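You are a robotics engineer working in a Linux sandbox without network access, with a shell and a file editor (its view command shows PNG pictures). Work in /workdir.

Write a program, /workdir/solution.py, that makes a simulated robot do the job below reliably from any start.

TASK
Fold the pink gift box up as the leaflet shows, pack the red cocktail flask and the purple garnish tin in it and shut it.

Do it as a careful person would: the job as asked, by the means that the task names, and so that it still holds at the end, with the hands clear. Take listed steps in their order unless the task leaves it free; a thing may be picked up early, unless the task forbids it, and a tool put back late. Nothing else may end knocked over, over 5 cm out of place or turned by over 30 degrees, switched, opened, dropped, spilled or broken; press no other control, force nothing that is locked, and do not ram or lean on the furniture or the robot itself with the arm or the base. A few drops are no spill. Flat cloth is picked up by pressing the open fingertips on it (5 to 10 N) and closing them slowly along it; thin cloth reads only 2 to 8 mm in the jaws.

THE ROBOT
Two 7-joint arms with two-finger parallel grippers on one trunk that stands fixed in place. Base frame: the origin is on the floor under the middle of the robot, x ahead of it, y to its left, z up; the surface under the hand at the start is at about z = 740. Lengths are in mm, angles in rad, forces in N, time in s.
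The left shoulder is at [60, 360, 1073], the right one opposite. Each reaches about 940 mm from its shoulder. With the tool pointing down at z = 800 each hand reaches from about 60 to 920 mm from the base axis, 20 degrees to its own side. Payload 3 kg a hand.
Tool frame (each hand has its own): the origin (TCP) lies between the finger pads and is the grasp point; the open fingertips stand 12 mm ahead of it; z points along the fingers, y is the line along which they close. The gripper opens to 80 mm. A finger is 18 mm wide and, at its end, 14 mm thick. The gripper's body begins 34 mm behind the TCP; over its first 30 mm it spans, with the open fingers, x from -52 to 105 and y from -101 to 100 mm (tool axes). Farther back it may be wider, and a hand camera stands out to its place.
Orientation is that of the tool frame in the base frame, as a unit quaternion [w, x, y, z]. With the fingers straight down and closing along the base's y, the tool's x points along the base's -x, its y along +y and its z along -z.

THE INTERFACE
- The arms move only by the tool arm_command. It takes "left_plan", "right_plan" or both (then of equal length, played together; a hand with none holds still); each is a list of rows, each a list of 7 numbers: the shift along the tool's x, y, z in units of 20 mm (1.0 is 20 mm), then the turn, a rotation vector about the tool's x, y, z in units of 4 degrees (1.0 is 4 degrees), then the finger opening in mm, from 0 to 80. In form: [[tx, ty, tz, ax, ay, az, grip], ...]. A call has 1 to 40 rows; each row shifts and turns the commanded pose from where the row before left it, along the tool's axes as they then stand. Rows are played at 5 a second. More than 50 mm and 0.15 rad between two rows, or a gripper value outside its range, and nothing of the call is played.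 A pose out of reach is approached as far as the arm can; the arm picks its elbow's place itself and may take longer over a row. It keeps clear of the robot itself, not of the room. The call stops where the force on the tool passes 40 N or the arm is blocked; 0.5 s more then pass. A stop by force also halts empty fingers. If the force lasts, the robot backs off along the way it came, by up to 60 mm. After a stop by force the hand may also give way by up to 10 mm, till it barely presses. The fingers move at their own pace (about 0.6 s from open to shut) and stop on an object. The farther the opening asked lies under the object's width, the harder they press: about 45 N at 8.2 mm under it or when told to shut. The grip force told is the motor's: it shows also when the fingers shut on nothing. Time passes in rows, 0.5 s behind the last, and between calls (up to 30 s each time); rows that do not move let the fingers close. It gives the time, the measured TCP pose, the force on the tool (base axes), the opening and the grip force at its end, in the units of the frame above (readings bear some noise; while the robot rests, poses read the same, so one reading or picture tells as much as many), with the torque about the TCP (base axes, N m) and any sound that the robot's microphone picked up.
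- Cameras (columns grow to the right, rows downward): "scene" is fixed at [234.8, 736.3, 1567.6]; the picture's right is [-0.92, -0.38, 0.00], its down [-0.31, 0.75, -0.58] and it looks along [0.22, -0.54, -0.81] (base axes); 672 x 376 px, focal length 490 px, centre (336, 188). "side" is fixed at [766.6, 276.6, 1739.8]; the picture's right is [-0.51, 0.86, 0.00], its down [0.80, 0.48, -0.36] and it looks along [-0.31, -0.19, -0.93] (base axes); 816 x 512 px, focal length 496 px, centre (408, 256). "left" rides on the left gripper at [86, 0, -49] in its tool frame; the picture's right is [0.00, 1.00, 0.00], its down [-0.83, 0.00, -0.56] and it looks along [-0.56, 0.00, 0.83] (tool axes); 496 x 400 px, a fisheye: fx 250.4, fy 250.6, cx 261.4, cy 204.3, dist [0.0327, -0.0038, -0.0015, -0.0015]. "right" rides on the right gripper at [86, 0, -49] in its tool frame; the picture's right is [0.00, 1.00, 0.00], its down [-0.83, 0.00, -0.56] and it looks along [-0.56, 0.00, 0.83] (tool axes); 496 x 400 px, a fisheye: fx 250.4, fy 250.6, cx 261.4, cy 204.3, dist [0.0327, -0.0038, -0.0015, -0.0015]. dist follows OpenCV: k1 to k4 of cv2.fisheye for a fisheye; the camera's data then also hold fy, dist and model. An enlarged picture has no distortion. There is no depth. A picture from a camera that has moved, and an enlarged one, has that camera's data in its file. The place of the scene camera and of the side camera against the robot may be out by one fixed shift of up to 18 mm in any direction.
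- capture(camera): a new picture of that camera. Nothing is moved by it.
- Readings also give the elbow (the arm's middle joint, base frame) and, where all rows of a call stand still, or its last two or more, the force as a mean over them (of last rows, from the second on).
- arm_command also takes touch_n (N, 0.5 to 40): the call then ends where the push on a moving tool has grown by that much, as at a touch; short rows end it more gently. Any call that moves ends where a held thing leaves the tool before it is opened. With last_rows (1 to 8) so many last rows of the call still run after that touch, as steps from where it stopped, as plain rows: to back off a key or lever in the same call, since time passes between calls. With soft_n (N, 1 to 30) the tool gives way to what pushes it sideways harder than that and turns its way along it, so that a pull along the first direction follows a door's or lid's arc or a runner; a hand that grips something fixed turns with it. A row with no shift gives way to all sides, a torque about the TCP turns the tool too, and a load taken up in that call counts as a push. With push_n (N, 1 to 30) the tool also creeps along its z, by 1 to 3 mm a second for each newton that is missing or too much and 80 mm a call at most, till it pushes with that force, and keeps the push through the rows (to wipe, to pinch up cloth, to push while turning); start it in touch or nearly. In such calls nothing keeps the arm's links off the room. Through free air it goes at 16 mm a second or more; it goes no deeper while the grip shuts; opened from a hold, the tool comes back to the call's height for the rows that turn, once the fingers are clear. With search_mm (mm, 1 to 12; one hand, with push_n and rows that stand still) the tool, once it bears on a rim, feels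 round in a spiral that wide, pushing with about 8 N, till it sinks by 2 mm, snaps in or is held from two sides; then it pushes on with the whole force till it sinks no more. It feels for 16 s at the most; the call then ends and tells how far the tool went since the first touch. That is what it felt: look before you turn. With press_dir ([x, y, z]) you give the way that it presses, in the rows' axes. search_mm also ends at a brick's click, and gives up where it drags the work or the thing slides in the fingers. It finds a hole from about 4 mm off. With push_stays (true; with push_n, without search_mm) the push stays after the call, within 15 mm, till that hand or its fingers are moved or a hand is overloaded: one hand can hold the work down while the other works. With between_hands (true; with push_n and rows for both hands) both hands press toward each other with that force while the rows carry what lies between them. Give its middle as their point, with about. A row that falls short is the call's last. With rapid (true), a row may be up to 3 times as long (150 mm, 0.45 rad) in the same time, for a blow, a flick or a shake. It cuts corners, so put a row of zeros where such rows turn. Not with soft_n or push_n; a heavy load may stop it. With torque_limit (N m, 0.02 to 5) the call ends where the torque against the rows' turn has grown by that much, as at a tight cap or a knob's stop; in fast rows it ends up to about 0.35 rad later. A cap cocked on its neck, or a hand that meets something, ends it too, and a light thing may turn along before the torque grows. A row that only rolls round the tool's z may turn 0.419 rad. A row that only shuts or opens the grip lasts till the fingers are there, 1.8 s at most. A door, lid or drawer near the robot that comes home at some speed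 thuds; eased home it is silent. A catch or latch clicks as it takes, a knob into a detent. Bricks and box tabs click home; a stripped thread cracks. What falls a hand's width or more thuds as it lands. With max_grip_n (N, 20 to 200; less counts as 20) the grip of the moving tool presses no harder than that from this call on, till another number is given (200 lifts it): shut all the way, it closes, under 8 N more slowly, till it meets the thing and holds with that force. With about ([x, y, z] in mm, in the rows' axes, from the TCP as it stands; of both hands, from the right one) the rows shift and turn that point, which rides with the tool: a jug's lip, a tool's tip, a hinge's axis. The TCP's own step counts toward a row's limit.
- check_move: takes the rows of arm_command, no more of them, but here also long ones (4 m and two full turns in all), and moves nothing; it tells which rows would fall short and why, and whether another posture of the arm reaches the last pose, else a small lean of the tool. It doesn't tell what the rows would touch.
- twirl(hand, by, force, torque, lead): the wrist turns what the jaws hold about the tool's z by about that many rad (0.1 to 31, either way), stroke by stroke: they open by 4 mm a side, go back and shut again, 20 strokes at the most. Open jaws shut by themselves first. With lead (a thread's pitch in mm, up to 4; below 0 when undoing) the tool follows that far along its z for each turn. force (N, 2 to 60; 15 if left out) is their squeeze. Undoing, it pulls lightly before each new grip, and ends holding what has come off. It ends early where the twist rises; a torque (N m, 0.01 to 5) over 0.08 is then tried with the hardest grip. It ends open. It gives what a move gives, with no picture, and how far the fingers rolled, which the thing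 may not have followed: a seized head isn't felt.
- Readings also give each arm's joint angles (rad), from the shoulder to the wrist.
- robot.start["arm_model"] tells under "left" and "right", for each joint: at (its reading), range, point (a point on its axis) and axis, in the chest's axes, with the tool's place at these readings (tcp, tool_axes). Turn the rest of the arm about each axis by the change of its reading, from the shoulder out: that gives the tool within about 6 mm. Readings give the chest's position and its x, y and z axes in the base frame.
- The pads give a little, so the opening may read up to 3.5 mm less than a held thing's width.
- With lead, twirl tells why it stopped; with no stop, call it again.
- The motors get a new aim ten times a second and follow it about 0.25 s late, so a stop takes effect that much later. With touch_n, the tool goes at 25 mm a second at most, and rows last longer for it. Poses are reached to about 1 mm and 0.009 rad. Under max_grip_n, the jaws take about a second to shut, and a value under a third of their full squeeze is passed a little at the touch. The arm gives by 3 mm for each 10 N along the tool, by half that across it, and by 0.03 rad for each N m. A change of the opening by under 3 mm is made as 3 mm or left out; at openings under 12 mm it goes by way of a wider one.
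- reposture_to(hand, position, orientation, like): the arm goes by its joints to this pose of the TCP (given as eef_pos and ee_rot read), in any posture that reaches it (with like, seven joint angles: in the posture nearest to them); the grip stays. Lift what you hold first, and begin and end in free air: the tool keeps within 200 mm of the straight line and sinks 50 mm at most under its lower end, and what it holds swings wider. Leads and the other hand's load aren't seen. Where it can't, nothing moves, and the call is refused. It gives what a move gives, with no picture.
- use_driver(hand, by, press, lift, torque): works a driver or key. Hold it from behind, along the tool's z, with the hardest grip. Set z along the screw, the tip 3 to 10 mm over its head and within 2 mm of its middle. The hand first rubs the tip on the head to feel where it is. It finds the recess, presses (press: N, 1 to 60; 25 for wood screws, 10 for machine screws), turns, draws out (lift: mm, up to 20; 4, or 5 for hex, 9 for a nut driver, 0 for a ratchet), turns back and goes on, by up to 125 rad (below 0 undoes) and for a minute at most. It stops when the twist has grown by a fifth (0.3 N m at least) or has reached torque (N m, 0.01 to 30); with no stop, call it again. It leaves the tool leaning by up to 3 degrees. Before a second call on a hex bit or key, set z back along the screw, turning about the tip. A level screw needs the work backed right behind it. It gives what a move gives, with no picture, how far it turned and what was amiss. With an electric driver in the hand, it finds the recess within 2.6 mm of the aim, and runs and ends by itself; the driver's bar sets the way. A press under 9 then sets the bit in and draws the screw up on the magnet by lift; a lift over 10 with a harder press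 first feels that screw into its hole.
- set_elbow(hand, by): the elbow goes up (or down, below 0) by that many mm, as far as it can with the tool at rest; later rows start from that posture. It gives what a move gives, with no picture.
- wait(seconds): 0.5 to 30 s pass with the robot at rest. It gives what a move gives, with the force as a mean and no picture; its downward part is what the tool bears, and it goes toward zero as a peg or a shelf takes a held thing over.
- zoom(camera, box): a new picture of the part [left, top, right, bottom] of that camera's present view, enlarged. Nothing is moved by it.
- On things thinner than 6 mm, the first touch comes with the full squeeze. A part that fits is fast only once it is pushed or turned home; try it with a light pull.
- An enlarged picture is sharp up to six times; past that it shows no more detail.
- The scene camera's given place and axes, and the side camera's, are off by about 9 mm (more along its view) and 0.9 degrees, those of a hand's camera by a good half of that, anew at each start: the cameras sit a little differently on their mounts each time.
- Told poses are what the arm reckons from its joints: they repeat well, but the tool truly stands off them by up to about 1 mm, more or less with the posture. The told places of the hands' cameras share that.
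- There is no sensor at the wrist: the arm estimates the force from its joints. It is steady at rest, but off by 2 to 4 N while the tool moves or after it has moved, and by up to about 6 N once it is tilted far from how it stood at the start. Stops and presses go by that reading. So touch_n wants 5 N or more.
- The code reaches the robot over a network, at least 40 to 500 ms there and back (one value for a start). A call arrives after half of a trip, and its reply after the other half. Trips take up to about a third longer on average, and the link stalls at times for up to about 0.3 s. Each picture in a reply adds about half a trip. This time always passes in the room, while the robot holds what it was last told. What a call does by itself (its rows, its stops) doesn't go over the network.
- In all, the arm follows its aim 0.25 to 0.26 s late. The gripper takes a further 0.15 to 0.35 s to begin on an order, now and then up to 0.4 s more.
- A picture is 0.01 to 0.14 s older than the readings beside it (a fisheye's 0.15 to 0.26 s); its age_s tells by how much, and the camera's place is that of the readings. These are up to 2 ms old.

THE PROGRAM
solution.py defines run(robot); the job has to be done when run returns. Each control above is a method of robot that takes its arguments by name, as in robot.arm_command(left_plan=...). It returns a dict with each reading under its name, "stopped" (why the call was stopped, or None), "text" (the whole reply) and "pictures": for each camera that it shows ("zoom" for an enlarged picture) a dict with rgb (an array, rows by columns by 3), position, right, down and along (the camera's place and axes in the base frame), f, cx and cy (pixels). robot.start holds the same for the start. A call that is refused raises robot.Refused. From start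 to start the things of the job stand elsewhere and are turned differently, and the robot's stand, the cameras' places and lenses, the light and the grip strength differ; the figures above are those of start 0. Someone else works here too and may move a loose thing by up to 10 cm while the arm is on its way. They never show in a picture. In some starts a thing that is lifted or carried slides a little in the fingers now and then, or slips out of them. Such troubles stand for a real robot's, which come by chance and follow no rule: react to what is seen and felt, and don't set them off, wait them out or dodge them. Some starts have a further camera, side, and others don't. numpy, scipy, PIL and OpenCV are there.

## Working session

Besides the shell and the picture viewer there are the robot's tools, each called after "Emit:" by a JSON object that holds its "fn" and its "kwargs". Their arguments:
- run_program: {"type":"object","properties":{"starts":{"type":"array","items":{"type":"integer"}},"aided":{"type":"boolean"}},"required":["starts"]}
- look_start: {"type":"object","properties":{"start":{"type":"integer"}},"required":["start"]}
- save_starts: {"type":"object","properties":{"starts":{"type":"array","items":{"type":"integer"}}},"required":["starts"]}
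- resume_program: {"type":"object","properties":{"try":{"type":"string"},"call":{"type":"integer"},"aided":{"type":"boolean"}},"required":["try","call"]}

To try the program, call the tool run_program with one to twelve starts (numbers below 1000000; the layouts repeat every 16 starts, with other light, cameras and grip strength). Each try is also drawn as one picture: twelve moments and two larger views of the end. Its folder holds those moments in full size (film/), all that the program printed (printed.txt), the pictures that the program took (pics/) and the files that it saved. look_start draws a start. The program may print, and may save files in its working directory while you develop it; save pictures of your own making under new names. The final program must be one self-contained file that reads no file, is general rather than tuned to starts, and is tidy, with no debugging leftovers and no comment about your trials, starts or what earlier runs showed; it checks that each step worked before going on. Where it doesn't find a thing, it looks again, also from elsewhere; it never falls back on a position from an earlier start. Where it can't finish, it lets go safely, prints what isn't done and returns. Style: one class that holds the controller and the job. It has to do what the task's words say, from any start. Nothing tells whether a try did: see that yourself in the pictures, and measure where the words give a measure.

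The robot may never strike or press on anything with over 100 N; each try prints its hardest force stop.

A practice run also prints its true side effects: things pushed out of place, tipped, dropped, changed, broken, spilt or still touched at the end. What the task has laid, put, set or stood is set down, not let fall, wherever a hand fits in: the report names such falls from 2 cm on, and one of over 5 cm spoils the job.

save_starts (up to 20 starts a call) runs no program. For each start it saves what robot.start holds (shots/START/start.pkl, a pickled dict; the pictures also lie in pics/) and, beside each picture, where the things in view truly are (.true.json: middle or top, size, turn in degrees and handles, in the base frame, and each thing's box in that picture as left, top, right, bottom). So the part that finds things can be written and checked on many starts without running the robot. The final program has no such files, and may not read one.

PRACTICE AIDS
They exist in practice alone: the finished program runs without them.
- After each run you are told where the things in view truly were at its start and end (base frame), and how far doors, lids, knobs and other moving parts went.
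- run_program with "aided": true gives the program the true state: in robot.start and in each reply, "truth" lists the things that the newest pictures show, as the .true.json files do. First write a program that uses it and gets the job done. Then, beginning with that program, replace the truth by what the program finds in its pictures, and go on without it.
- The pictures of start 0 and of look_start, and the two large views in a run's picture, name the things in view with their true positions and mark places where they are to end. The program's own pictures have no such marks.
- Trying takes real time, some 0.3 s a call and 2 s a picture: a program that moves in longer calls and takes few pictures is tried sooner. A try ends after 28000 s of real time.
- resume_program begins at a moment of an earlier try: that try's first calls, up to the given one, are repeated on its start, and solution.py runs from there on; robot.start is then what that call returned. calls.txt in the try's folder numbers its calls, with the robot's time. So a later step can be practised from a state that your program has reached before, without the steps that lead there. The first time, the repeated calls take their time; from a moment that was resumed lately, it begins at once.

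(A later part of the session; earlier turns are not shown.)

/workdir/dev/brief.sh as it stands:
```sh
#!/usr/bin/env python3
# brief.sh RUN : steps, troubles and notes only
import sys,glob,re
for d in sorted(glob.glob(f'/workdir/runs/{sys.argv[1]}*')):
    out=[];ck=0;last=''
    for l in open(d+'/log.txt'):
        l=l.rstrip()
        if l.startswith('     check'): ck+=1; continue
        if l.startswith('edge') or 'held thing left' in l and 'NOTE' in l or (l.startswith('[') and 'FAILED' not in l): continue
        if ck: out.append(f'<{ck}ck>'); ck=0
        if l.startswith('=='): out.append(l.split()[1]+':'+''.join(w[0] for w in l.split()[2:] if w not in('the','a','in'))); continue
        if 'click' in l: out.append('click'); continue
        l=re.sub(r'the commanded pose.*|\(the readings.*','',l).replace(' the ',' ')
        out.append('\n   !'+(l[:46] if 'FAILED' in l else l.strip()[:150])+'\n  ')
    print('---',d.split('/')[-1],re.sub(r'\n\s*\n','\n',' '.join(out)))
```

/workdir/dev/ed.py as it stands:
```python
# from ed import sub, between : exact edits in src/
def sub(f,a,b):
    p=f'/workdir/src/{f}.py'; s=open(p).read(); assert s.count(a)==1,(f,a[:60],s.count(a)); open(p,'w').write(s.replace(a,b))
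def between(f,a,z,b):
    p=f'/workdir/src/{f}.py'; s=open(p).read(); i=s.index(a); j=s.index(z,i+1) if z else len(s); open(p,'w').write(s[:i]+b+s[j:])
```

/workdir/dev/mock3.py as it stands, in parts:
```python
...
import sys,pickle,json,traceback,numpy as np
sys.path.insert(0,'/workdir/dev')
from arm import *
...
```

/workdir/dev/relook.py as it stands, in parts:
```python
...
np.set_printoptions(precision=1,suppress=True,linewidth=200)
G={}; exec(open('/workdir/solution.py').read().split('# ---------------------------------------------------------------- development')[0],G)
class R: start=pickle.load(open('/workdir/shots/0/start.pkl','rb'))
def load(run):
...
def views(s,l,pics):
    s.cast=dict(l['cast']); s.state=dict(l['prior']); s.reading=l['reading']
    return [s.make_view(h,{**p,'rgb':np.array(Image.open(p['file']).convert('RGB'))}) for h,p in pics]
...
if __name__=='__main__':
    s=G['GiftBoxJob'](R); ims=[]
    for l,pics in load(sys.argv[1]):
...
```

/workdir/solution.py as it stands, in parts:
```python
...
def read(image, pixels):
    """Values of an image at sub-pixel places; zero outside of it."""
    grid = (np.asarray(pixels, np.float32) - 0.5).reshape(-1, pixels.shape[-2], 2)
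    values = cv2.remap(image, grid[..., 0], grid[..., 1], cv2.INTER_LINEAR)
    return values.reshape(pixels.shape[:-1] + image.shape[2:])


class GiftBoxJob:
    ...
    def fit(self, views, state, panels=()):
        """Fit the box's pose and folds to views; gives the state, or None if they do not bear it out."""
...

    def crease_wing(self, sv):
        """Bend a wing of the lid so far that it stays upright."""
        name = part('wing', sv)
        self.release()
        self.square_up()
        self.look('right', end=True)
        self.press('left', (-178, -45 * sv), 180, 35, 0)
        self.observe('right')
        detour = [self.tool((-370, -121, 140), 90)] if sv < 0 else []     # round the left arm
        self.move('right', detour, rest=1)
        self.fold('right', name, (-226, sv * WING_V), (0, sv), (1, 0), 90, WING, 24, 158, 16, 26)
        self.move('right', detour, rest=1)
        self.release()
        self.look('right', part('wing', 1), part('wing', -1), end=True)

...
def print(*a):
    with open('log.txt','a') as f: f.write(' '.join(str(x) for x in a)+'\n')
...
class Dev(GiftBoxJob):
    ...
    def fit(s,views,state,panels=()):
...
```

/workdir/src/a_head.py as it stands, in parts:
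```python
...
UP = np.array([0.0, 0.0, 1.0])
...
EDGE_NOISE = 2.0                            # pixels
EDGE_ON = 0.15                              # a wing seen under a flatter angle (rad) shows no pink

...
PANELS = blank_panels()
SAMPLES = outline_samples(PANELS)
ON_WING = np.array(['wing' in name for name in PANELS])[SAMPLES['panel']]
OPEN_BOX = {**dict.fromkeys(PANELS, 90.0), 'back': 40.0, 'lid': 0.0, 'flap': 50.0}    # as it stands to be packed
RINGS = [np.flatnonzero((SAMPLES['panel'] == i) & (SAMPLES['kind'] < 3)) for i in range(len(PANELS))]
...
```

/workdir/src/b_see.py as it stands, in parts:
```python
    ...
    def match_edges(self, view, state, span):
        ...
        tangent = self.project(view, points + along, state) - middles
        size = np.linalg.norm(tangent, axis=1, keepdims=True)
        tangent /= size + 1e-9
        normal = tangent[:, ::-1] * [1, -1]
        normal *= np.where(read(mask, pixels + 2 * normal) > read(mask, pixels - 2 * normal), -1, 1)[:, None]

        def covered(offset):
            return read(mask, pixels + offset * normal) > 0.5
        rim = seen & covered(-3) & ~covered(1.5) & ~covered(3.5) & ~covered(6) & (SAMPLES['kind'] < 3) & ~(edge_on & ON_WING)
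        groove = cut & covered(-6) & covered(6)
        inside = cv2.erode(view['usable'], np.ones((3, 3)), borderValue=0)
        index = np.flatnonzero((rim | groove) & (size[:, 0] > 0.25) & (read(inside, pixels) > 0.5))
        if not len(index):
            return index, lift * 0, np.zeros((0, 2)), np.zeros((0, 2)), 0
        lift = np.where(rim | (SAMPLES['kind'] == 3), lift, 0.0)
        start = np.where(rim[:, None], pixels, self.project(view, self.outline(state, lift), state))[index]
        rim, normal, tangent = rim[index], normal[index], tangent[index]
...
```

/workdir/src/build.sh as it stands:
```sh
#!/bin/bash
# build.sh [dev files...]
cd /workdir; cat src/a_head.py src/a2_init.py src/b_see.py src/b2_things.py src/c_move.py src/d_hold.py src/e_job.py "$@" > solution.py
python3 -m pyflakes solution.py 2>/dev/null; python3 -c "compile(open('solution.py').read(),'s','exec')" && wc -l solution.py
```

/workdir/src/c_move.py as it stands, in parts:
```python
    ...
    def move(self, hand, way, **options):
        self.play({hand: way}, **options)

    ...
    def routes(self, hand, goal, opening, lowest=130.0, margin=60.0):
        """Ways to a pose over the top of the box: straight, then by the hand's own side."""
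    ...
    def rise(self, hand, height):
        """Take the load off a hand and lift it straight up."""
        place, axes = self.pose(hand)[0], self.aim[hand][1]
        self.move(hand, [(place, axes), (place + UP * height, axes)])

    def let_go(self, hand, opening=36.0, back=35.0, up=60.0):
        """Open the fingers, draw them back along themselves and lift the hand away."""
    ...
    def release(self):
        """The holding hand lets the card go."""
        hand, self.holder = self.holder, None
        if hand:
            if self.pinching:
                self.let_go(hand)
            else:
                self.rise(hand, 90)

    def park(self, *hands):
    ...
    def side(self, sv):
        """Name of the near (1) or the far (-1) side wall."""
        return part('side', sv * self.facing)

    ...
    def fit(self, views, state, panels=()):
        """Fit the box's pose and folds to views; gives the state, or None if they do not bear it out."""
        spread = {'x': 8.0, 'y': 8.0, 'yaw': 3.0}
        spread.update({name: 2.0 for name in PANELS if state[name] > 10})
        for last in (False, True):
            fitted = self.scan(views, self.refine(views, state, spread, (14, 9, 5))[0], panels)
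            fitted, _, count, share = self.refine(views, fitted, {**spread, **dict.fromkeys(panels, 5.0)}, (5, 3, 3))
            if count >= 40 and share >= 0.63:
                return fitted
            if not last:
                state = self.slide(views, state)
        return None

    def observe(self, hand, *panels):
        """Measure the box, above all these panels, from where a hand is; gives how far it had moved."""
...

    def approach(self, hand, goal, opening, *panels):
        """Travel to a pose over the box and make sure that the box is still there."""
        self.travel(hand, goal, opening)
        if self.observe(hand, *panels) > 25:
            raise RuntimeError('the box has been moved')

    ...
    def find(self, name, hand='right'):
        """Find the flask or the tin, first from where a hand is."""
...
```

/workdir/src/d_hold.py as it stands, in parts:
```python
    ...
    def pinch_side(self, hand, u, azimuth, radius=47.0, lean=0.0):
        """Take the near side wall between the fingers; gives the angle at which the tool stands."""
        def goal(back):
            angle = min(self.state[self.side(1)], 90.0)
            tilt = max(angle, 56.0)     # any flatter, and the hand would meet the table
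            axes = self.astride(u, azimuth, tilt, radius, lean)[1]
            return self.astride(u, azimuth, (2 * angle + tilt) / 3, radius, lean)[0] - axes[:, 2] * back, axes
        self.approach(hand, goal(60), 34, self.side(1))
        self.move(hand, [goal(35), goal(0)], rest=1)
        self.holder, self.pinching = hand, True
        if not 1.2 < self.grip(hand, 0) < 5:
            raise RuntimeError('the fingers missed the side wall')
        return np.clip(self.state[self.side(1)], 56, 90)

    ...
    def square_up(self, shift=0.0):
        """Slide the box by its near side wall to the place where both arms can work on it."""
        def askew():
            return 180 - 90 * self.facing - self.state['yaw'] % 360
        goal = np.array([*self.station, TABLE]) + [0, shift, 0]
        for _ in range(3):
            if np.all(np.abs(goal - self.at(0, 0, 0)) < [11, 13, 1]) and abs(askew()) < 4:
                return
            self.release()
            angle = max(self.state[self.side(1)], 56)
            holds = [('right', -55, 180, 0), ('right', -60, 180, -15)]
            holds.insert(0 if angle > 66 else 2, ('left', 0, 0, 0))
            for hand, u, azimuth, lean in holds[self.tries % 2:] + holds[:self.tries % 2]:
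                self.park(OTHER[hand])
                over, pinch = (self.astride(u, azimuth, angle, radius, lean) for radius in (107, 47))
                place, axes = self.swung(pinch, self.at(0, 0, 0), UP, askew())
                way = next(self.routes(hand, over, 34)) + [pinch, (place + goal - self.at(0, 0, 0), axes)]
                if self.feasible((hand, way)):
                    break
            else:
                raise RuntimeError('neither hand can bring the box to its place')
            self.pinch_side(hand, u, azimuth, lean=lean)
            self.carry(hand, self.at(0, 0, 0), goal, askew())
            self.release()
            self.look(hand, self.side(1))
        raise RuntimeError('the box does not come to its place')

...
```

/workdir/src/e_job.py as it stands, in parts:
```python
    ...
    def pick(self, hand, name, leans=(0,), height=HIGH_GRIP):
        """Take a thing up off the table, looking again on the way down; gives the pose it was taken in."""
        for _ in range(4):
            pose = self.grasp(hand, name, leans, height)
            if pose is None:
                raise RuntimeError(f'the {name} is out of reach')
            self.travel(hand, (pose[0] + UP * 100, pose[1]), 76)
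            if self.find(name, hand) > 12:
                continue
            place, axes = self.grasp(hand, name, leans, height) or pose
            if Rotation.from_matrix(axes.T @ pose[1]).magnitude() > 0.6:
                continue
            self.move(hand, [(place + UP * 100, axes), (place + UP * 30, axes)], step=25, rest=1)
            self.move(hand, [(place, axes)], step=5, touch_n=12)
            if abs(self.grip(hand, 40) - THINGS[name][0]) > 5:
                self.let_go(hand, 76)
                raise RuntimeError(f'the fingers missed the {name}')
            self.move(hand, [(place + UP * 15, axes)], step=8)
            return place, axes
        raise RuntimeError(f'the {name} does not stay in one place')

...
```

Emit:
{"fn": "run_program", "kwargs": {"starts": [32,35,39,33], "aided": true}}

```text
start 32: the program ran to its end; ended at 958 s after 541 calls; force stops 0; side effects: none; picture: runs/049_start32/film.png
truly, at the start (base frame, mm): pink gift box middle [458.0, 306.0, 741.0], turned -176.0 degrees; red cocktail flask middle [666.0, -131.0, 749.0], turned -35.0 degrees; pink gift box inside top [458.0, 304.0, 743.0], turned -176.0 degrees; purple garnish tin middle [408.0, -93.0, 748.0], turned 162.0 degrees; pink gift box lid flap middle [481.0, -3.0, 741.0], turned to 0.0 degrees (shut 90.0, open 0.0); pink gift box left lid wing middle [567.0, 99.0, 741.0], turned to 0.0 degrees (shut 90.0, open 0.0); pink gift box lid middle [474.0, 95.0, 741.0], turned to 0.0 degrees (shut 90.0, open 0.0); pink gift box front wall middle [450.0, 414.0, 741.0], turned to -0.0 degrees (shut 90.0, open 0.0); pink gift box right front ear middle [348.0, 406.0, 741.0], turned to -0.0 degrees (shut 90.0, open 0.0); pink gift box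 wall top middle [448.0, 444.0, 741.0], turned to -0.0 degrees (shut 90.0, open 0.0); pink gift box inner wall middle [446.0, 473.0, 741.0], turned to -0.0 degrees (shut 90.0, open 0.0); pink gift box right side middle [355.0, 298.0, 741.0], turned to -0.0 degrees (shut 90.0, open 0.0); pink gift box left front ear middle [553.0, 421.0, 741.0], turned to -0.0 degrees (shut 90.0, open 0.0); pink gift box right lid wing middle [382.0, 85.0, 741.0], turned to 0.0 degrees (shut 90.0, open 0.0); pink gift box left back ear middle [569.0, 207.0, 741.0], turned to 0.0 degrees (shut 90.0, open 0.0); pink gift box left side middle [561.0, 314.0, 741.0], turned to -0.0 degrees (shut 90.0, open 0.0)
truly, at the end (base frame, mm): pink gift box middle [451.0, 172.0, 741.0], turned 179.0 degrees; red cocktail flask middle [446.0, 192.0, 752.0], turned -91.0 degrees; pink gift box inside top [451.0, 170.0, 743.0], turned 179.0 degrees; purple garnish tin middle [447.0, 134.0, 751.0], turned 75.0 degrees; pink gift box wall top middle [452.0, 250.0, 795.0], turned to 89.0 degrees (shut 90.0, open 0.0); pink gift box front wall middle [452.0, 254.0, 768.0], turned to 89.5 degrees (shut 90.0, open 0.0); pink gift box lid flap middle [452.0, 242.0, 773.0], turned to 88.1 degrees (shut 90.0, open 0.0); pink gift box right front ear middle [405.0, 251.0, 768.0], turned to 89.6 degrees (shut 90.0, open 0.0); pink gift box inner wall middle [452.0, 246.0, 768.0], turned to 90.3 degrees (shut 90.0, open 0.0); pink gift box left front ear middle [500.0, 249.0, 768.0], turned to 89.6 degrees (shut 90.0, open 0.0); pink gift box back wall middle [450.0, 89.0, 768.0], turned to 88.2 degrees (shut 90.0, open 0.0); pink gift box right back ear middle [402.0, 94.0, 768.0], turned to 89.5 degrees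 (shut 90.0, open 0.0); pink gift box left back ear middle [497.0, 92.0, 768.0], turned to 89.5 degrees (shut 90.0, open 0.0); red oak chip tin middle [445.0, 770.0, 763.0], turned -90.0 degrees; blue almond dish middle [550.0, 765.0, 754.0], turned -90.0 degrees; pink gift box lid middle [451.0, 165.0, 795.0], turned to 91.7 degrees (shut 90.0, open 0.0)
truly, parts that move: pink gift box lid flap turns from 90 (shut) to 0 (open) degrees: 0 at the start, -9.7 to 117.7 on the way, 88.1 at the end; pink gift box left lid wing turns from 90 (shut) to 0 (open) degrees: 0 at the start, 0 to 151.2 on the way, 90.2 at the end; pink gift box lid turns from 90 (shut) to 0 (open) degrees: 0 at the start, -0.3 to 91.7 on the way, 91.7 at the end; pink gift box front wall turns from 90 (shut) to 0 (open) degrees: -0 at the start, -1.4 to 91.3 on the way, 89.5 at the end; pink gift box right front ear turns from 90 (shut) to 0 (open) degrees: -0 at the start, -0 to 137.4 on the way, 89.6 at the end; pink gift box wall top turns from 90 (shut) to 0 (open) degrees: -0 at the start, -0.2 to 97.8 on the way, 89 at the end; pink gift box inner wall turns from 90 (shut) to 0 (open) degrees: -0 at the start, -0.1 to 106.5 on the way, 90.3 at the end; pink gift box right side turns from 90 (shut) to 0 (open) degrees: -0 at the start, -0 to 126.3 on the way, 89.8 at the end

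start 35: the program ran to its end; ended at 905 s after 610 calls; force stops 0; side effects: none; picture: runs/049_start35/film.png
truly, at the start (base frame, mm): pink gift box middle [649.0, 300.0, 741.0], turned 17.0 degrees; red cocktail flask middle [631.0, -22.0, 749.0], turned 77.0 degrees; pink gift box inside top [649.0, 301.0, 743.0], turned 17.0 degrees; purple garnish tin middle [865.0, 46.0, 748.0], turned 150.0 degrees; pink gift box left lid wing middle [497.0, 477.0, 741.0], turned to 0.0 degrees (shut 90.0, open 0.0); pink gift box left back ear middle [519.0, 372.0, 741.0], turned to 0.0 degrees (shut 90.0, open 0.0); pink gift box lid middle [586.0, 501.0, 741.0], turned to 0.0 degrees (shut 90.0, open 0.0); pink gift box back wall middle [617.0, 403.0, 741.0], turned to -0.0 degrees (shut 90.0, open 0.0); pink gift box left side middle [551.0, 269.0, 741.0], turned to -0.0 degrees (shut 90.0, open 0.0); pink gift box lid flap middle [557.0, 595.0, 741.0], turned to 0.0 degrees (shut 90.0, open 0.0); pink gift box right lid wing middle [673.0, 532.0, 741.0], turned to 0.0 degrees (shut 90.0, open 0.0); pink gift box right back ear middle [715.0, 433.0, 741.0], turned to 0.0 degrees (shut 90.0, open 0.0); pink gift box left front ear middle [583.0, 166.0, 741.0], turned to -0.0 degrees (shut 90.0, open 0.0); pink gift box right side middle [748.0, 331.0, 741.0], turned to -0.0 degrees (shut 90.0, open 0.0); pink gift box front wall middle [682.0, 196.0, 741.0], turned to -0.0 degrees (shut 90.0, open 0.0)
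truly, at the end (base frame, mm): pink gift box middle [552.0, 200.0, 741.0], turned -178.0 degrees; red cocktail flask middle [547.0, 221.0, 752.0], turned 91.0 degrees; pink gift box inside top [553.0, 198.0, 743.0], turned -178.0 degrees; purple garnish tin middle [552.0, 165.0, 751.0], turned 62.0 degrees; pink gift box wall top middle [550.0, 279.0, 795.0], turned to 88.6 degrees (shut 90.0, open 0.0); pink gift box front wall middle [550.0, 282.0, 768.0], turned to 89.5 degrees (shut 90.0, open 0.0); pink gift box lid flap middle [550.0, 271.0, 774.0], turned to 88.5 degrees (shut 90.0, open 0.0); pink gift box inner wall middle [550.0, 275.0, 768.0], turned to 90.6 degrees (shut 90.0, open 0.0); pink gift box left front ear middle [598.0, 280.0, 768.0], turned to 89.6 degrees (shut 90.0, open 0.0); pink gift box right back ear middle [508.0, 120.0, 768.0], turned to 89.5 degrees (shut 90.0, open 0.0); pink gift box right lid wing middle [481.0, 195.0, 775.0], turned to 90.0 degrees (shut 90.0, open 0.0); pink gift box lid middle [553.0, 194.0, 795.0], turned to 91.3 degrees (shut 90.0, open 0.0); pink gift box right side middle [476.0, 198.0, 768.0], turned to 90.3 degrees (shut 90.0, open 0.0); pink gift box back wall middle [555.0, 118.0, 768.0], turned to 88.3 degrees (shut 90.0, open 0.0); pink gift box left back ear middle [602.0, 123.0, 768.0], turned to 89.5 degrees (shut 90.0, open 0.0); red oak chip tin middle [545.0, 820.0, 763.0], turned -90.0 degrees
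truly, parts that move: pink gift box left lid wing turns from 90 (shut) to 0 (open) degrees: 0 at the start, 0 to 151.1 on the way, 90.1 at the end; pink gift box left back ear turns from 90 (shut) to 0 (open) degrees: 0 at the start, 0 to 142 on the way, 89.5 at the end; pink gift box lid turns from 90 (shut) to 0 (open) degrees: 0 at the start, -0.8 to 91.3 on the way, 91.3 at the end; pink gift box back wall turns from 90 (shut) to 0 (open) degrees: -0 at the start, -1.5 to 90.5 on the way, 88.3 at the end; pink gift box left side turns from 90 (shut) to 0 (open) degrees: -0 at the start, -0 to 126.1 on the way, 89.2 at the end; pink gift box lid flap turns from 90 (shut) to 0 (open) degrees: 0 at the start, -9.2 to 116.1 on the way, 88.5 at the end; pink gift box right lid wing turns from 90 (shut) to 0 (open) degrees: 0 at the start, -0.2 to 150.6 on the way, 90 at the end; pink gift box right back ear turns from 90 (shut) to 0 (open) degrees: 0 at the start, -0.1 to 139.9 on the way, 89.5 at the end

start 39: the program ran to its end; ended at 869 s after 515 calls; force stops 0; side effects: none; picture: runs/049_start39/film.png
truly, at the start (base frame, mm): pink gift box middle [638.0, 234.0, 741.0], turned 161.0 degrees; red cocktail flask middle [784.0, -68.0, 749.0], turned -30.0 degrees; pink gift box inside top [638.0, 232.0, 743.0], turned 161.0 degrees; purple garnish tin middle [594.0, -173.0, 748.0], turned -81.0 degrees; pink gift box right side middle [540.0, 266.0, 741.0], turned to -0.0 degrees (shut 90.0, open 0.0); pink gift box right back ear middle [506.0, 164.0, 741.0], turned to 0.0 degrees (shut 90.0, open 0.0); pink gift box back wall middle [604.0, 131.0, 741.0], turned to -0.0 degrees (shut 90.0, open 0.0); pink gift box right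 front ear middle [575.0, 368.0, 741.0], turned to -0.0 degrees (shut 90.0, open 0.0); pink gift box right lid wing middle [482.0, 59.0, 741.0], turned to 0.0 degrees (shut 90.0, open 0.0); pink gift box front wall middle [673.0, 336.0, 741.0], turned to -0.0 degrees (shut 90.0, open 0.0); pink gift box lid middle [571.0, 33.0, 741.0], turned to -0.0 degrees (shut 90.0, open 0.0); pink gift box wall top middle [682.0, 365.0, 741.0], turned to -0.0 degrees (shut 90.0, open 0.0); pink gift box lid flap middle [540.0, -60.0, 741.0], turned to 0.0 degrees (shut 90.0, open 0.0); pink gift box left side middle [736.0, 201.0, 741.0], turned to -0.0 degrees (shut 90.0, open 0.0); pink gift box left back ear middle [702.0, 99.0, 741.0], turned to 0.0 degrees (shut 90.0, open 0.0); pink gift box inner wall middle [691.0, 393.0, 741.0], turned to -0.0 degrees (shut 90.0, open 0.0)
truly, at the end (base frame, mm): pink gift box middle [604.0, 182.0, 741.0], turned -176.0 degrees; red cocktail flask middle [600.0, 202.0, 752.0], turned -86.0 degrees; pink gift box inside top [604.0, 181.0, 743.0], turned -176.0 degrees; purple garnish tin middle [605.0, 144.0, 751.0], turned -168.0 degrees; pink gift box wall top middle [599.0, 261.0, 795.0], turned to 88.6 degrees (shut 90.0, open 0.0); pink gift box front wall middle [599.0, 264.0, 768.0], turned to 89.5 degrees (shut 90.0, open 0.0); pink gift box lid flap middle [600.0, 252.0, 775.0], turned to 88.2 degrees (shut 90.0, open 0.0); pink gift box inner wall middle [599.0, 257.0, 768.0], turned to 90.6 degrees (shut 90.0, open 0.0); pink gift box right back ear middle [562.0, 101.0, 768.0], turned to 89.5 degrees (shut 90.0, open 0.0); pink gift box left front ear middle [647.0, 264.0, 768.0], turned to 89.6 degrees (shut 90.0, open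 0.0); pink gift box back wall middle [609.0, 100.0, 768.0], turned to 87.5 degrees (shut 90.0, open 0.0); pink gift box right lid wing middle [533.0, 174.0, 776.0], turned to 90.0 degrees (shut 90.0, open 0.0); pink gift box right side middle [528.0, 177.0, 768.0], turned to 90.1 degrees (shut 90.0, open 0.0); pink gift box lid middle [605.0, 175.0, 796.0], turned to 91.4 degrees (shut 90.0, open 0.0); pink gift box left back ear middle [657.0, 107.0, 768.0], turned to 89.4 degrees (shut 90.0, open 0.0); red oak chip tin middle [595.0, 820.0, 763.0], turned -90.0 degrees
truly, parts that move: pink gift box right side turns from 90 (shut) to 0 (open) degrees: -0 at the start, -0 to 126.7 on the way, 90.1 at the end; pink gift box right back ear turns from 90 (shut) to 0 (open) degrees: 0 at the start, 0 to 140.6 on the way, 89.5 at the end; pink gift box back wall turns from 90 (shut) to 0 (open) degrees: -0 at the start, -0.6 to 90.5 on the way, 87.5 at the end; pink gift box right front ear turns from 90 (shut) to 0 (open) degrees: -0 at the start, -0 to 136.4 on the way, 89.6 at the end; pink gift box right lid wing turns from 90 (shut) to 0 (open) degrees: 0 at the start, -0.1 to 150.7 on the way, 90 at the end; pink gift box front wall turns from 90 (shut) to 0 (open) degrees: -0 at the start, -0.9 to 91.2 on the way, 89.5 at the end; pink gift box lid turns from 90 (shut) to 0 (open) degrees: -0 at the start, -0.2 to 91.4 on the way, 91.4 at the end; pink gift box wall top turns from 90 (shut) to 0 (open) degrees: -0 at the start, -0.1 to 97.3 on the way, 88.6 at the end

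start 33: the program ran to its end; ended at 316 s after 233 calls; force stops 0; side effects: none; picture: runs/049_start33/film.png
truly, at the start (base frame, mm): pink gift box middle [545.0, 201.0, 741.0], turned -163.0 degrees; red cocktail flask middle [483.0, -146.0, 749.0], turned 141.0 degrees; pink gift box inside top [546.0, 199.0, 743.0], turned -163.0 degrees; purple garnish tin middle [730.0, -186.0, 748.0], turned -81.0 degrees; pink gift box front wall middle [515.0, 305.0, 741.0], turned to -0.0 degrees (shut 90.0, open 0.0); pink gift box wall top middle [506.0, 333.0, 741.0], turned to -0.0 degrees (shut 90.0, open 0.0); pink gift box inner wall middle [498.0, 362.0, 741.0], turned to -0.0 degrees (shut 90.0, open 0.0); pink gift box right front ear middle [416.0, 275.0, 741.0], turned to -0.0 degrees (shut 90.0, open 0.0); pink gift box left front ear middle [614.0, 333.0, 741.0], turned to -0.0 degrees (shut 90.0, open 0.0); pink gift box right side middle [446.0, 172.0, 741.0], turned to -0.0 degrees (shut 90.0, open 0.0); pink gift box lid flap middle [634.0, -96.0, 741.0], turned to 0.0 degrees (shut 90.0, open 0.0); pink gift box left side middle [644.0, 230.0, 741.0], turned to -0.0 degrees (shut 90.0, open 0.0); pink gift box right lid wing middle [518.0, -31.0, 741.0], turned to 0.0 degrees (shut 90.0, open 0.0); pink gift box back wall middle [576.0, 97.0, 741.0], turned to -0.0 degrees (shut 90.0, open 0.0); pink gift box lid middle [606.0, -2.0, 741.0], turned to 0.0 degrees (shut 90.0, open 0.0); pink gift box right back ear middle [477.0, 68.0, 741.0], turned to 0.0 degrees (shut 90.0, open 0.0)
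truly, at the end (base frame, mm): pink gift box middle [502.0, 167.0, 741.0], turned -179.0 degrees; red cocktail flask middle [768.0, -96.0, 749.0], turned -129.0 degrees; pink gift box inside top [502.0, 166.0, 743.0], turned -179.0 degrees; purple garnish tin middle [730.0, -186.0, 748.0], turned -81.0 degrees; pink gift box lid flap middle [507.0, -142.0, 742.0], turned to 0.0 degrees (shut 90.0, open 0.0); pink gift box right lid wing middle [413.0, -49.0, 742.0], turned to 0.0 degrees (shut 90.0, open 0.0); pink gift box lid middle [505.0, -44.0, 741.0], turned to 0.0 degrees (shut 90.0, open 0.0); pink gift box inner wall middle [500.0, 335.0, 742.0], turned to -0.0 degrees (shut 90.0, open 0.0); pink gift box right front ear middle [417.0, 274.0, 767.0], turned to -0.0 degrees (shut 90.0, open 0.0); pink gift box right back ear middle [420.0, 58.0, 767.0], turned to 0.1 degrees (shut 90.0, open 0.0); pink gift box wall top middle [500.0, 305.0, 742.0], turned to -0.0 degrees (shut 90.0, open 0.0); pink gift box left lid wing middle [598.0, -46.0, 742.0], turned to 0.2 degrees (shut 90.0, open 0.0); pink gift box front wall middle [501.0, 276.0, 742.0], turned to 0.1 degrees (shut 90.0, open 0.0); pink gift box left front ear middle [582.0, 276.0, 767.0], turned to -0.0 degrees (shut 90.0, open 0.0); pink gift box back wall middle [504.0, 59.0, 741.0], turned to -0.0 degrees (shut 90.0, open 0.0); pink gift box left back ear middle [586.0, 61.0, 767.0], turned to -0.1 degrees (shut 90.0, open 0.0)
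truly, parts that move: pink gift box front wall turns from 90 (shut) to 0 (open) degrees: -0 at the start, -0 to 0.1 on the way, 0.1 at the end; pink gift box wall top turns from 90 (shut) to 0 (open) degrees: -0 at the start, -0 to -0 on the way, -0 at the end; pink gift box inner wall turns from 90 (shut) to 0 (open) degrees: -0 at the start, -0 to -0 on the way, -0 at the end; pink gift box right front ear turns from 90 (shut) to 0 (open) degrees: -0 at the start, -0 to -0 on the way, -0 at the end; pink gift box left front ear turns from 90 (shut) to 0 (open) degrees: -0 at the start, -0 to -0 on the way, -0 at the end; pink gift box right side turns from 90 (shut) to 0 (open) degrees: -0 at the start, -0 to 127.1 on the way, 74.6 at the end; pink gift box lid flap turns from 90 (shut) to 0 (open) degrees: 0 at the start, 0 to 0 on the way, 0 at the end; pink gift box left side turns from 90 (shut) to 0 (open) degrees: -0 at the start, -0 to 133 on the way, 78.3 at the end
```

```bash
cd /workdir && dev/brief.sh 049
```

```text
--- 049_start32 #0:st #20:mr 
   !NOTE #40 pick/set_aside: stopped in row 5 (right hand): force on tool changed by as much as was asked;
   !make room: stopped in row 5 (right hand): force on tool changed by as much as was asked;
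   #79:rns <1ck> #105:rfs <1ck> #149:ssu #189:ffe #207:ffe #216:fbe #240:fbe #249:rfw #276:lfw click #305:mr #313:cw #338:cw #383:cf #406:rbw #439:pf #466:pt #496:sl 
   !The box is folded, packed and shut.
   !END 957.6 T(451,172,89) fr90 ri89 in90 ba88 li92 fl88 fe+90 be+90 fe-90 be-90
  
--- 049_start33 #0:st #20:mr #53:rns #79:rfs #122:ssu #162:ffe 
   ![232] #167 pinch_side r n94 0.61 FAILED T(502,
   !fold in a front ear: box does not look as it should
   ![253] #184 pinch_side r n90 0.60 FAILED T(502,
   !fold in a front ear: box does not look as it should
   ![276] #202 pinch_side r n92 0.63 FAILED T(502,
   !fold in a front ear: box does not look as it should
   ![300] #220 pinch_side r n91 0.62 FAILED T(502,
   !fold in a front ear: box does not look as it should
   !Stopped: could not fold in a front ear. Not done: ears, front wall, back wall and lid, packing, shutting box.
   !END 316.3 T(502,167,91)
  
--- 049_start35 #0:st #20:mr <44ck> #137:rns <1ck> #162:rfs #205:ssu #245:tbr #270:ffe #288:ffe #296:fbe #319:fbe #327:rfw #353:lfw click #382:mr #388:cw #430:cw #454:cf #477:rbw #510:pf #536:pt #565:sl 
   !The box is folded, packed and shut.
   !END 905.4 T(552,200,92) fr90 ri89 in91 ba88 li91 fl88 s+90 w+90 fe+90 be+90 fe-90 be-90
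  
--- 049_start39 #0:st #20:mr #80:rns #106:rfs #148:ssu #190:ffe #207:ffe #215:fbe #238:fbe #247:rfw #274:lfw click #304:mr #310:cw #336:cw #361:cf #384:rbw #415:pf #442:pt #471:sl 
   !The box is folded, packed and shut.
   !END 868.8 T(604,182,94) fr90 ri89 in91 ba88 li91 fl88 s+90 w+90 fe+90 be+90 fe-90 be-89
  
```

```bash
cd /workdir && python3 dev/relook.py 049_start33 164 167 && grep -v '   check' runs/049_start32/log.txt | sed -n '/#20 make/,/#79/p' | cut -c1-150; python3 dev/trace.py 049_start32 34 44 | cut -c1-150; grep -h 'pinch_side\|FAILED' runs/049*/log.txt | awk '{print $6}' | sort | head -12 | tr '\n' ' '
```

```text
[(167, 'right')] pinch_side 195_right.png prior x=500.7 y=167.6 yaw=90.8 side+=74.6 | was None | now None | true x=502.1 y=167.3 yaw=90.8 side+=74.6
== #20 make room
[34] #26 flask (array([ 668. , -128.9]), 55) ([666.0, -131.0, 749.0], 55.0, 0)
[34] #27 tin (array([408.5, -91.7]), 236) ([408.0, -93.0, 748.0], 252.0, 0)
[43] #37 tin (array([409., -91.]), 360) ([408.0, -93.0, 748.0], 252.0, 0)
  NOTE #40 pick/set_aside: stopped in row 5 (right hand): the force on the tool changed by as much as was asked; the commanded pose now lies on the ro
make room: stopped in row 5 (right hand): the force on the tool changed by as much as was asked; the commanded pose now lies on the row's line, as far
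[58] #50 find_box l n355 1.00 (458,307,94) e[-0.5  0.6 -0. ] s+-0/-0
[61] #53 flask (array([ 667.5, -128.6]), 55) ([666.0, -131.0, 749.0], 55.0, 0)
[61] #54 tin (array([ 425., -159.]), 270) ([424.0, -160.0, 748.0], 258.0, 0)
[68] #63 tin (array([ 425.5, -158.5]), 45) ([424.0, -160.0, 748.0], 258.0, 0)
[86] #77 tin (array([ 581.5, -214.5]), 225) ([578.0, -215.0, 748.0], 257.0, 0)
== #79 raise the near side
#34 40 travel/straighten r[-473.5   52.6  287.4] F[0 0 0] g80.0 T(458,306,94) 
#36 43 pick/travel r[-394.5   79.   103.4] F[-1 -1  1] g76.0  
#39 45 set_aside/pick r[-392.7   78.8   33.1] F[-1  1  2] g76.0  
#40 47 set_aside/pick r[-393.7   78.8   16.7] F[0 2 3] g76.0 d[-0.4  0.7 13.7]  stopped in row 5 (right hand): the force on the tool changed by as muc
#41 48 stand_clear/let_go r[-393.3   78.    16.7] F[1 1 2] g76.0  
#42 49 let_go/grip r[-393.3   78.1   16.7] F[1 0 2] g76.0  
#43 51 stand_clear/let_go r[-392.4   78.1   96. ] F[0 1 0] g76.0  
0.60 0.61 0.62 0.63 0.73 0.75 0.77 0.84 0.84 0.90 0.90 0.90 
```

View /tmp/look.png

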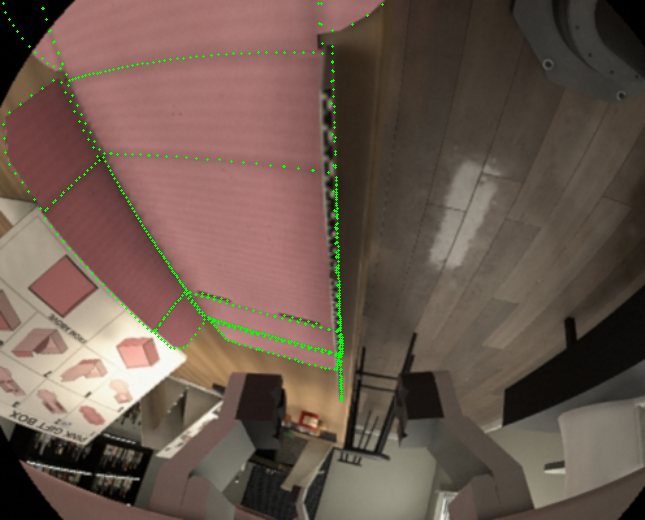

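```bash
cd /workdir && cat > dev/refit2.py <<'E'
# refit2.py "a=>b" RUN... : pinch_side/press/clamp looks with a source change
import sys; sys.path.insert(0,'/workdir/dev')
from relook import *
from collections import defaultdict
src=open('/workdir/solution.py').read().split('# ---------------------------------------------------------------- development')[0]
for ch in sys.argv[1].split('@@'):
    if ch: a,b=ch.split('=>'); assert a in src; src=src.replace(a,b)
H={}; exec(src,H)
class J(H['GiftBoxJob']):
    def refine(s,*a,**k):
        r=super().refine(*a,**k); s.q=r[2:]; return r
s=J(R); S=defaultdict(list)
for run in sys.argv[2:]:
    for l,pics in load(run):
        t=l['truth']
        if not t or l['who']=='find_box': continue
        r=s.fit(views(s,l,pics),l['prior'],l['panels'])
        e=[r['x']-t['x'],r['y']-t['y'],(r['yaw']-t['yaw']+180)%360-180,max([abs(r[p]-t[p]) for p in l['panels'] if p in t] or [0])] if r else [99]*4
        S[l['who']+l['n'][0][1][0] if l['who'] in('pinch_side','clamp','press','crease_wing') else 'other'].append([*s.q,*np.abs(e)])
for k,v in sorted(S.items()):
    v=np.array(v); ok=v[v[:,2]<99]; print(f'{k:14}',len(v),'fail',len(v)-len(ok),'min n',int(v[:,0].min()),'share',(np.sort(v[:,1])[:3]*100).round(),'max',ok[:,2:].max(0),'rms',np.sqrt((ok[:,2:]**2).mean(0)))
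E
R="049_start33 049_start35 049_start39 048_start44"; (python3 dev/refit2.py "" $R > /tmp/o1 2>&1 & python3 dev/refit2.py "(edge_on & ON_WING)=>edge_on" $R > /tmp/o2 2>&1; wait; cat /tmp/o1; echo; cat /tmp/o2)
```

```text
clampl         24 fail 0 min n 95 share [96. 96. 96.] max [1.5 2.6 0.3 1.1] rms [1.  1.5 0.1 0.3]
clampr         20 fail 0 min n 130 share [80. 82. 94.] max [2.2 1.7 0.3 1.4] rms [1.1 0.9 0.2 0.4]
crease_wingr   18 fail 0 min n 97 share [84. 92. 94.] max [1.9 1.9 0.2 2.9] rms [1.2 1.  0.1 0.9]
other          97 fail 0 min n 69 share [85. 91. 92.] max [ 2.9  2.8  0.7 44. ] rms [1.  1.3 0.2 4.7]
pinch_sidel    13 fail 0 min n 74 share [73. 75. 89.] max [2.9 3.1 0.8 7.4] rms [1.2 1.4 0.4 2.7]
pinch_sider    22 fail 4 min n 90 share [60. 61. 62.] max [ 5.6  3.6  0.3 10.1] rms [2.2 2.  0.2 2.8]
pressl         10 fail 0 min n 72 share [100. 100. 100.] max [1.8 1.9 0.2 0. ] rms [1.1 1.4 0.1 0. ]
pressr         7 fail 0 min n 93 share [88. 90. 92.] max [1.  1.8 0.2 0. ] rms [0.6 1.  0.1 0. ]

clampl         24 fail 0 min n 93 share [96. 96. 96.] max [1.5 2.6 0.3 1.1] rms [1.  1.5 0.1 0.3]
clampr         20 fail 0 min n 129 share [93. 94. 94.] max [2.2 1.7 0.3 1.4] rms [1.1 0.9 0.2 0.4]
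crease_wingr   18 fail 0 min n 97 share [86. 93. 95.] max [2.2 1.9 0.3 1.8] rms [1.3 1.  0.2 0.8]
other          97 fail 0 min n 68 share [87. 91. 92.] max [ 2.9  3.   0.6 44. ] rms [1.  1.3 0.2 4.8]
pinch_sidel    13 fail 0 min n 58 share [71. 78. 87.] max [2.2 3.3 0.9 6.9] rms [1.1 1.6 0.5 2.1]
pinch_sider    22 fail 0 min n 79 share [87. 88. 89.] max [ 4.1  3.2  0.7 12.8] rms [1.9 1.7 0.3 3. ]
pressl         10 fail 0 min n 72 share [100. 100. 100.] max [1.8 1.9 0.2 0. ] rms [1.1 1.4 0.1 0. ]
pressr         7 fail 0 min n 93 share [88. 90. 92.] max [1.  1.8 0.2 0. ] rms [0.6 1.  0.1 0. ]
```

```bash
cd /workdir && cat > /tmp/e.py <<'E'
import sys; sys.path.insert(0,'/workdir/dev')
from ed import *
sub('b_see',"rim = seen & covered(-3) & ~covered(1.5) & ~covered(3.5) & ~covered(6) & (SAMPLES['kind'] < 3) & ~(edge_on & ON_WING)","rim = seen & ~edge_on & (SAMPLES['kind'] < 3) & covered(-3) & ~covered(1.5) & ~covered(3.5) & ~covered(6)")
sub('a_head',"ON_WING = np.array(['wing' in name for name in PANELS])[SAMPLES['panel']]\n","")
sub('a_head',"a wing seen","a panel seen")
sub('c_move',"share >= 0.63","share >= 0.66")
E
python3 /tmp/e.py; src/build.sh; cat > /tmp/r.py <<'E'
import sys; sys.path.insert(0,'/workdir/dev')
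from relook import *
class J(G['GiftBoxJob']):
    def refine(s,*a,**k):
        r=super().refine(*a,**k); s.q=r[2:]; return r
s=J(R)
for run in sys.argv[1:]:
    for l,pics in load(run):
        t=l['truth']
        if t and l['who']=='pinch_side':
            r=s.fit(views(s,l,pics),l['prior'],l['panels']); p=l['panels'][0]
            if r and p in t and (abs(r[p]-t[p])>4 or s.q[1]<.8): print(run,l['n'],s.q[0],round(s.q[1],2),'prior %.0f fit %.0f true %.0f'%(l['prior'][p],r[p],t[p]),'dx %.1f'%(r['x']-t['x']))
E
(python3 /tmp/r.py 049_start33 049_start35 049_start32 047_start32 > /tmp/o1 & python3 /tmp/r.py 049_start39 048_start44 048_start35 047_start44 > /tmp/o2; wait; cat /tmp/o1 /tmp/o2)
```

```text
1594 solution.py
049_start35 [(224, 'right')] 123 0.87 prior 75 fit 87 true 74 dx 1.8
049_start35 [(487, 'left')] 77 0.78 prior 90 fit 96 true 89 dx 0.7
048_start44 [(362, 'left')] 58 0.71 prior 90 fit 90 true 90 dx -0.8
048_start35 [(473, 'left')] 76 0.82 prior 90 fit 96 true 89 dx 0.6
```

```bash
cd /workdir && cat > /tmp/e.py <<'E'
import sys; sys.path.insert(0,'/workdir/dev')
from ed import *
sub('d_hold',"self.approach(hand, goal(60), 34, self.side(1))","self.approach(hand, goal(60), 36)")
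sub('d_hold',"self.routes(hand, over, 34)","self.routes(hand, over, 36)")
sub('c_move',"""    def approach(self, hand, goal, opening, *panels):""","""    def approach(self, hand, goal, opening):""")
sub('c_move',"if self.observe(hand, *panels) > 25:","if self.observe(hand) > 25:")
sub('c_move',"""        if hand:
            if self.pinching:
                self.let_go(hand)
            else:
                self.rise(hand, 90)
""","""        if hand and self.pinching:
            self.let_go(hand)
            if self.state['inner'] < 80:    # only the locked front keeps the wall from springing back
                self.state[self.side(1)] = min(self.state[self.side(1)], 76.0)
        elif hand:
            self.rise(hand, 90)
""")
sub('e_job',"""            self.move(hand, [(place + UP * 100, axes), (place + UP * 30, axes)], step=25, rest=1)
""","""            self.move(hand, [(place + UP * 100, axes), (place + UP * 30, axes)], step=25, rest=2)
            if self.find(name, hand) > 8 or self.aim[hand][0][2] > place[2] + 50:
                continue
""")
E
python3 /tmp/e.py; src/build.sh dev/devlog.py
```

```text
1681 solution.py
```

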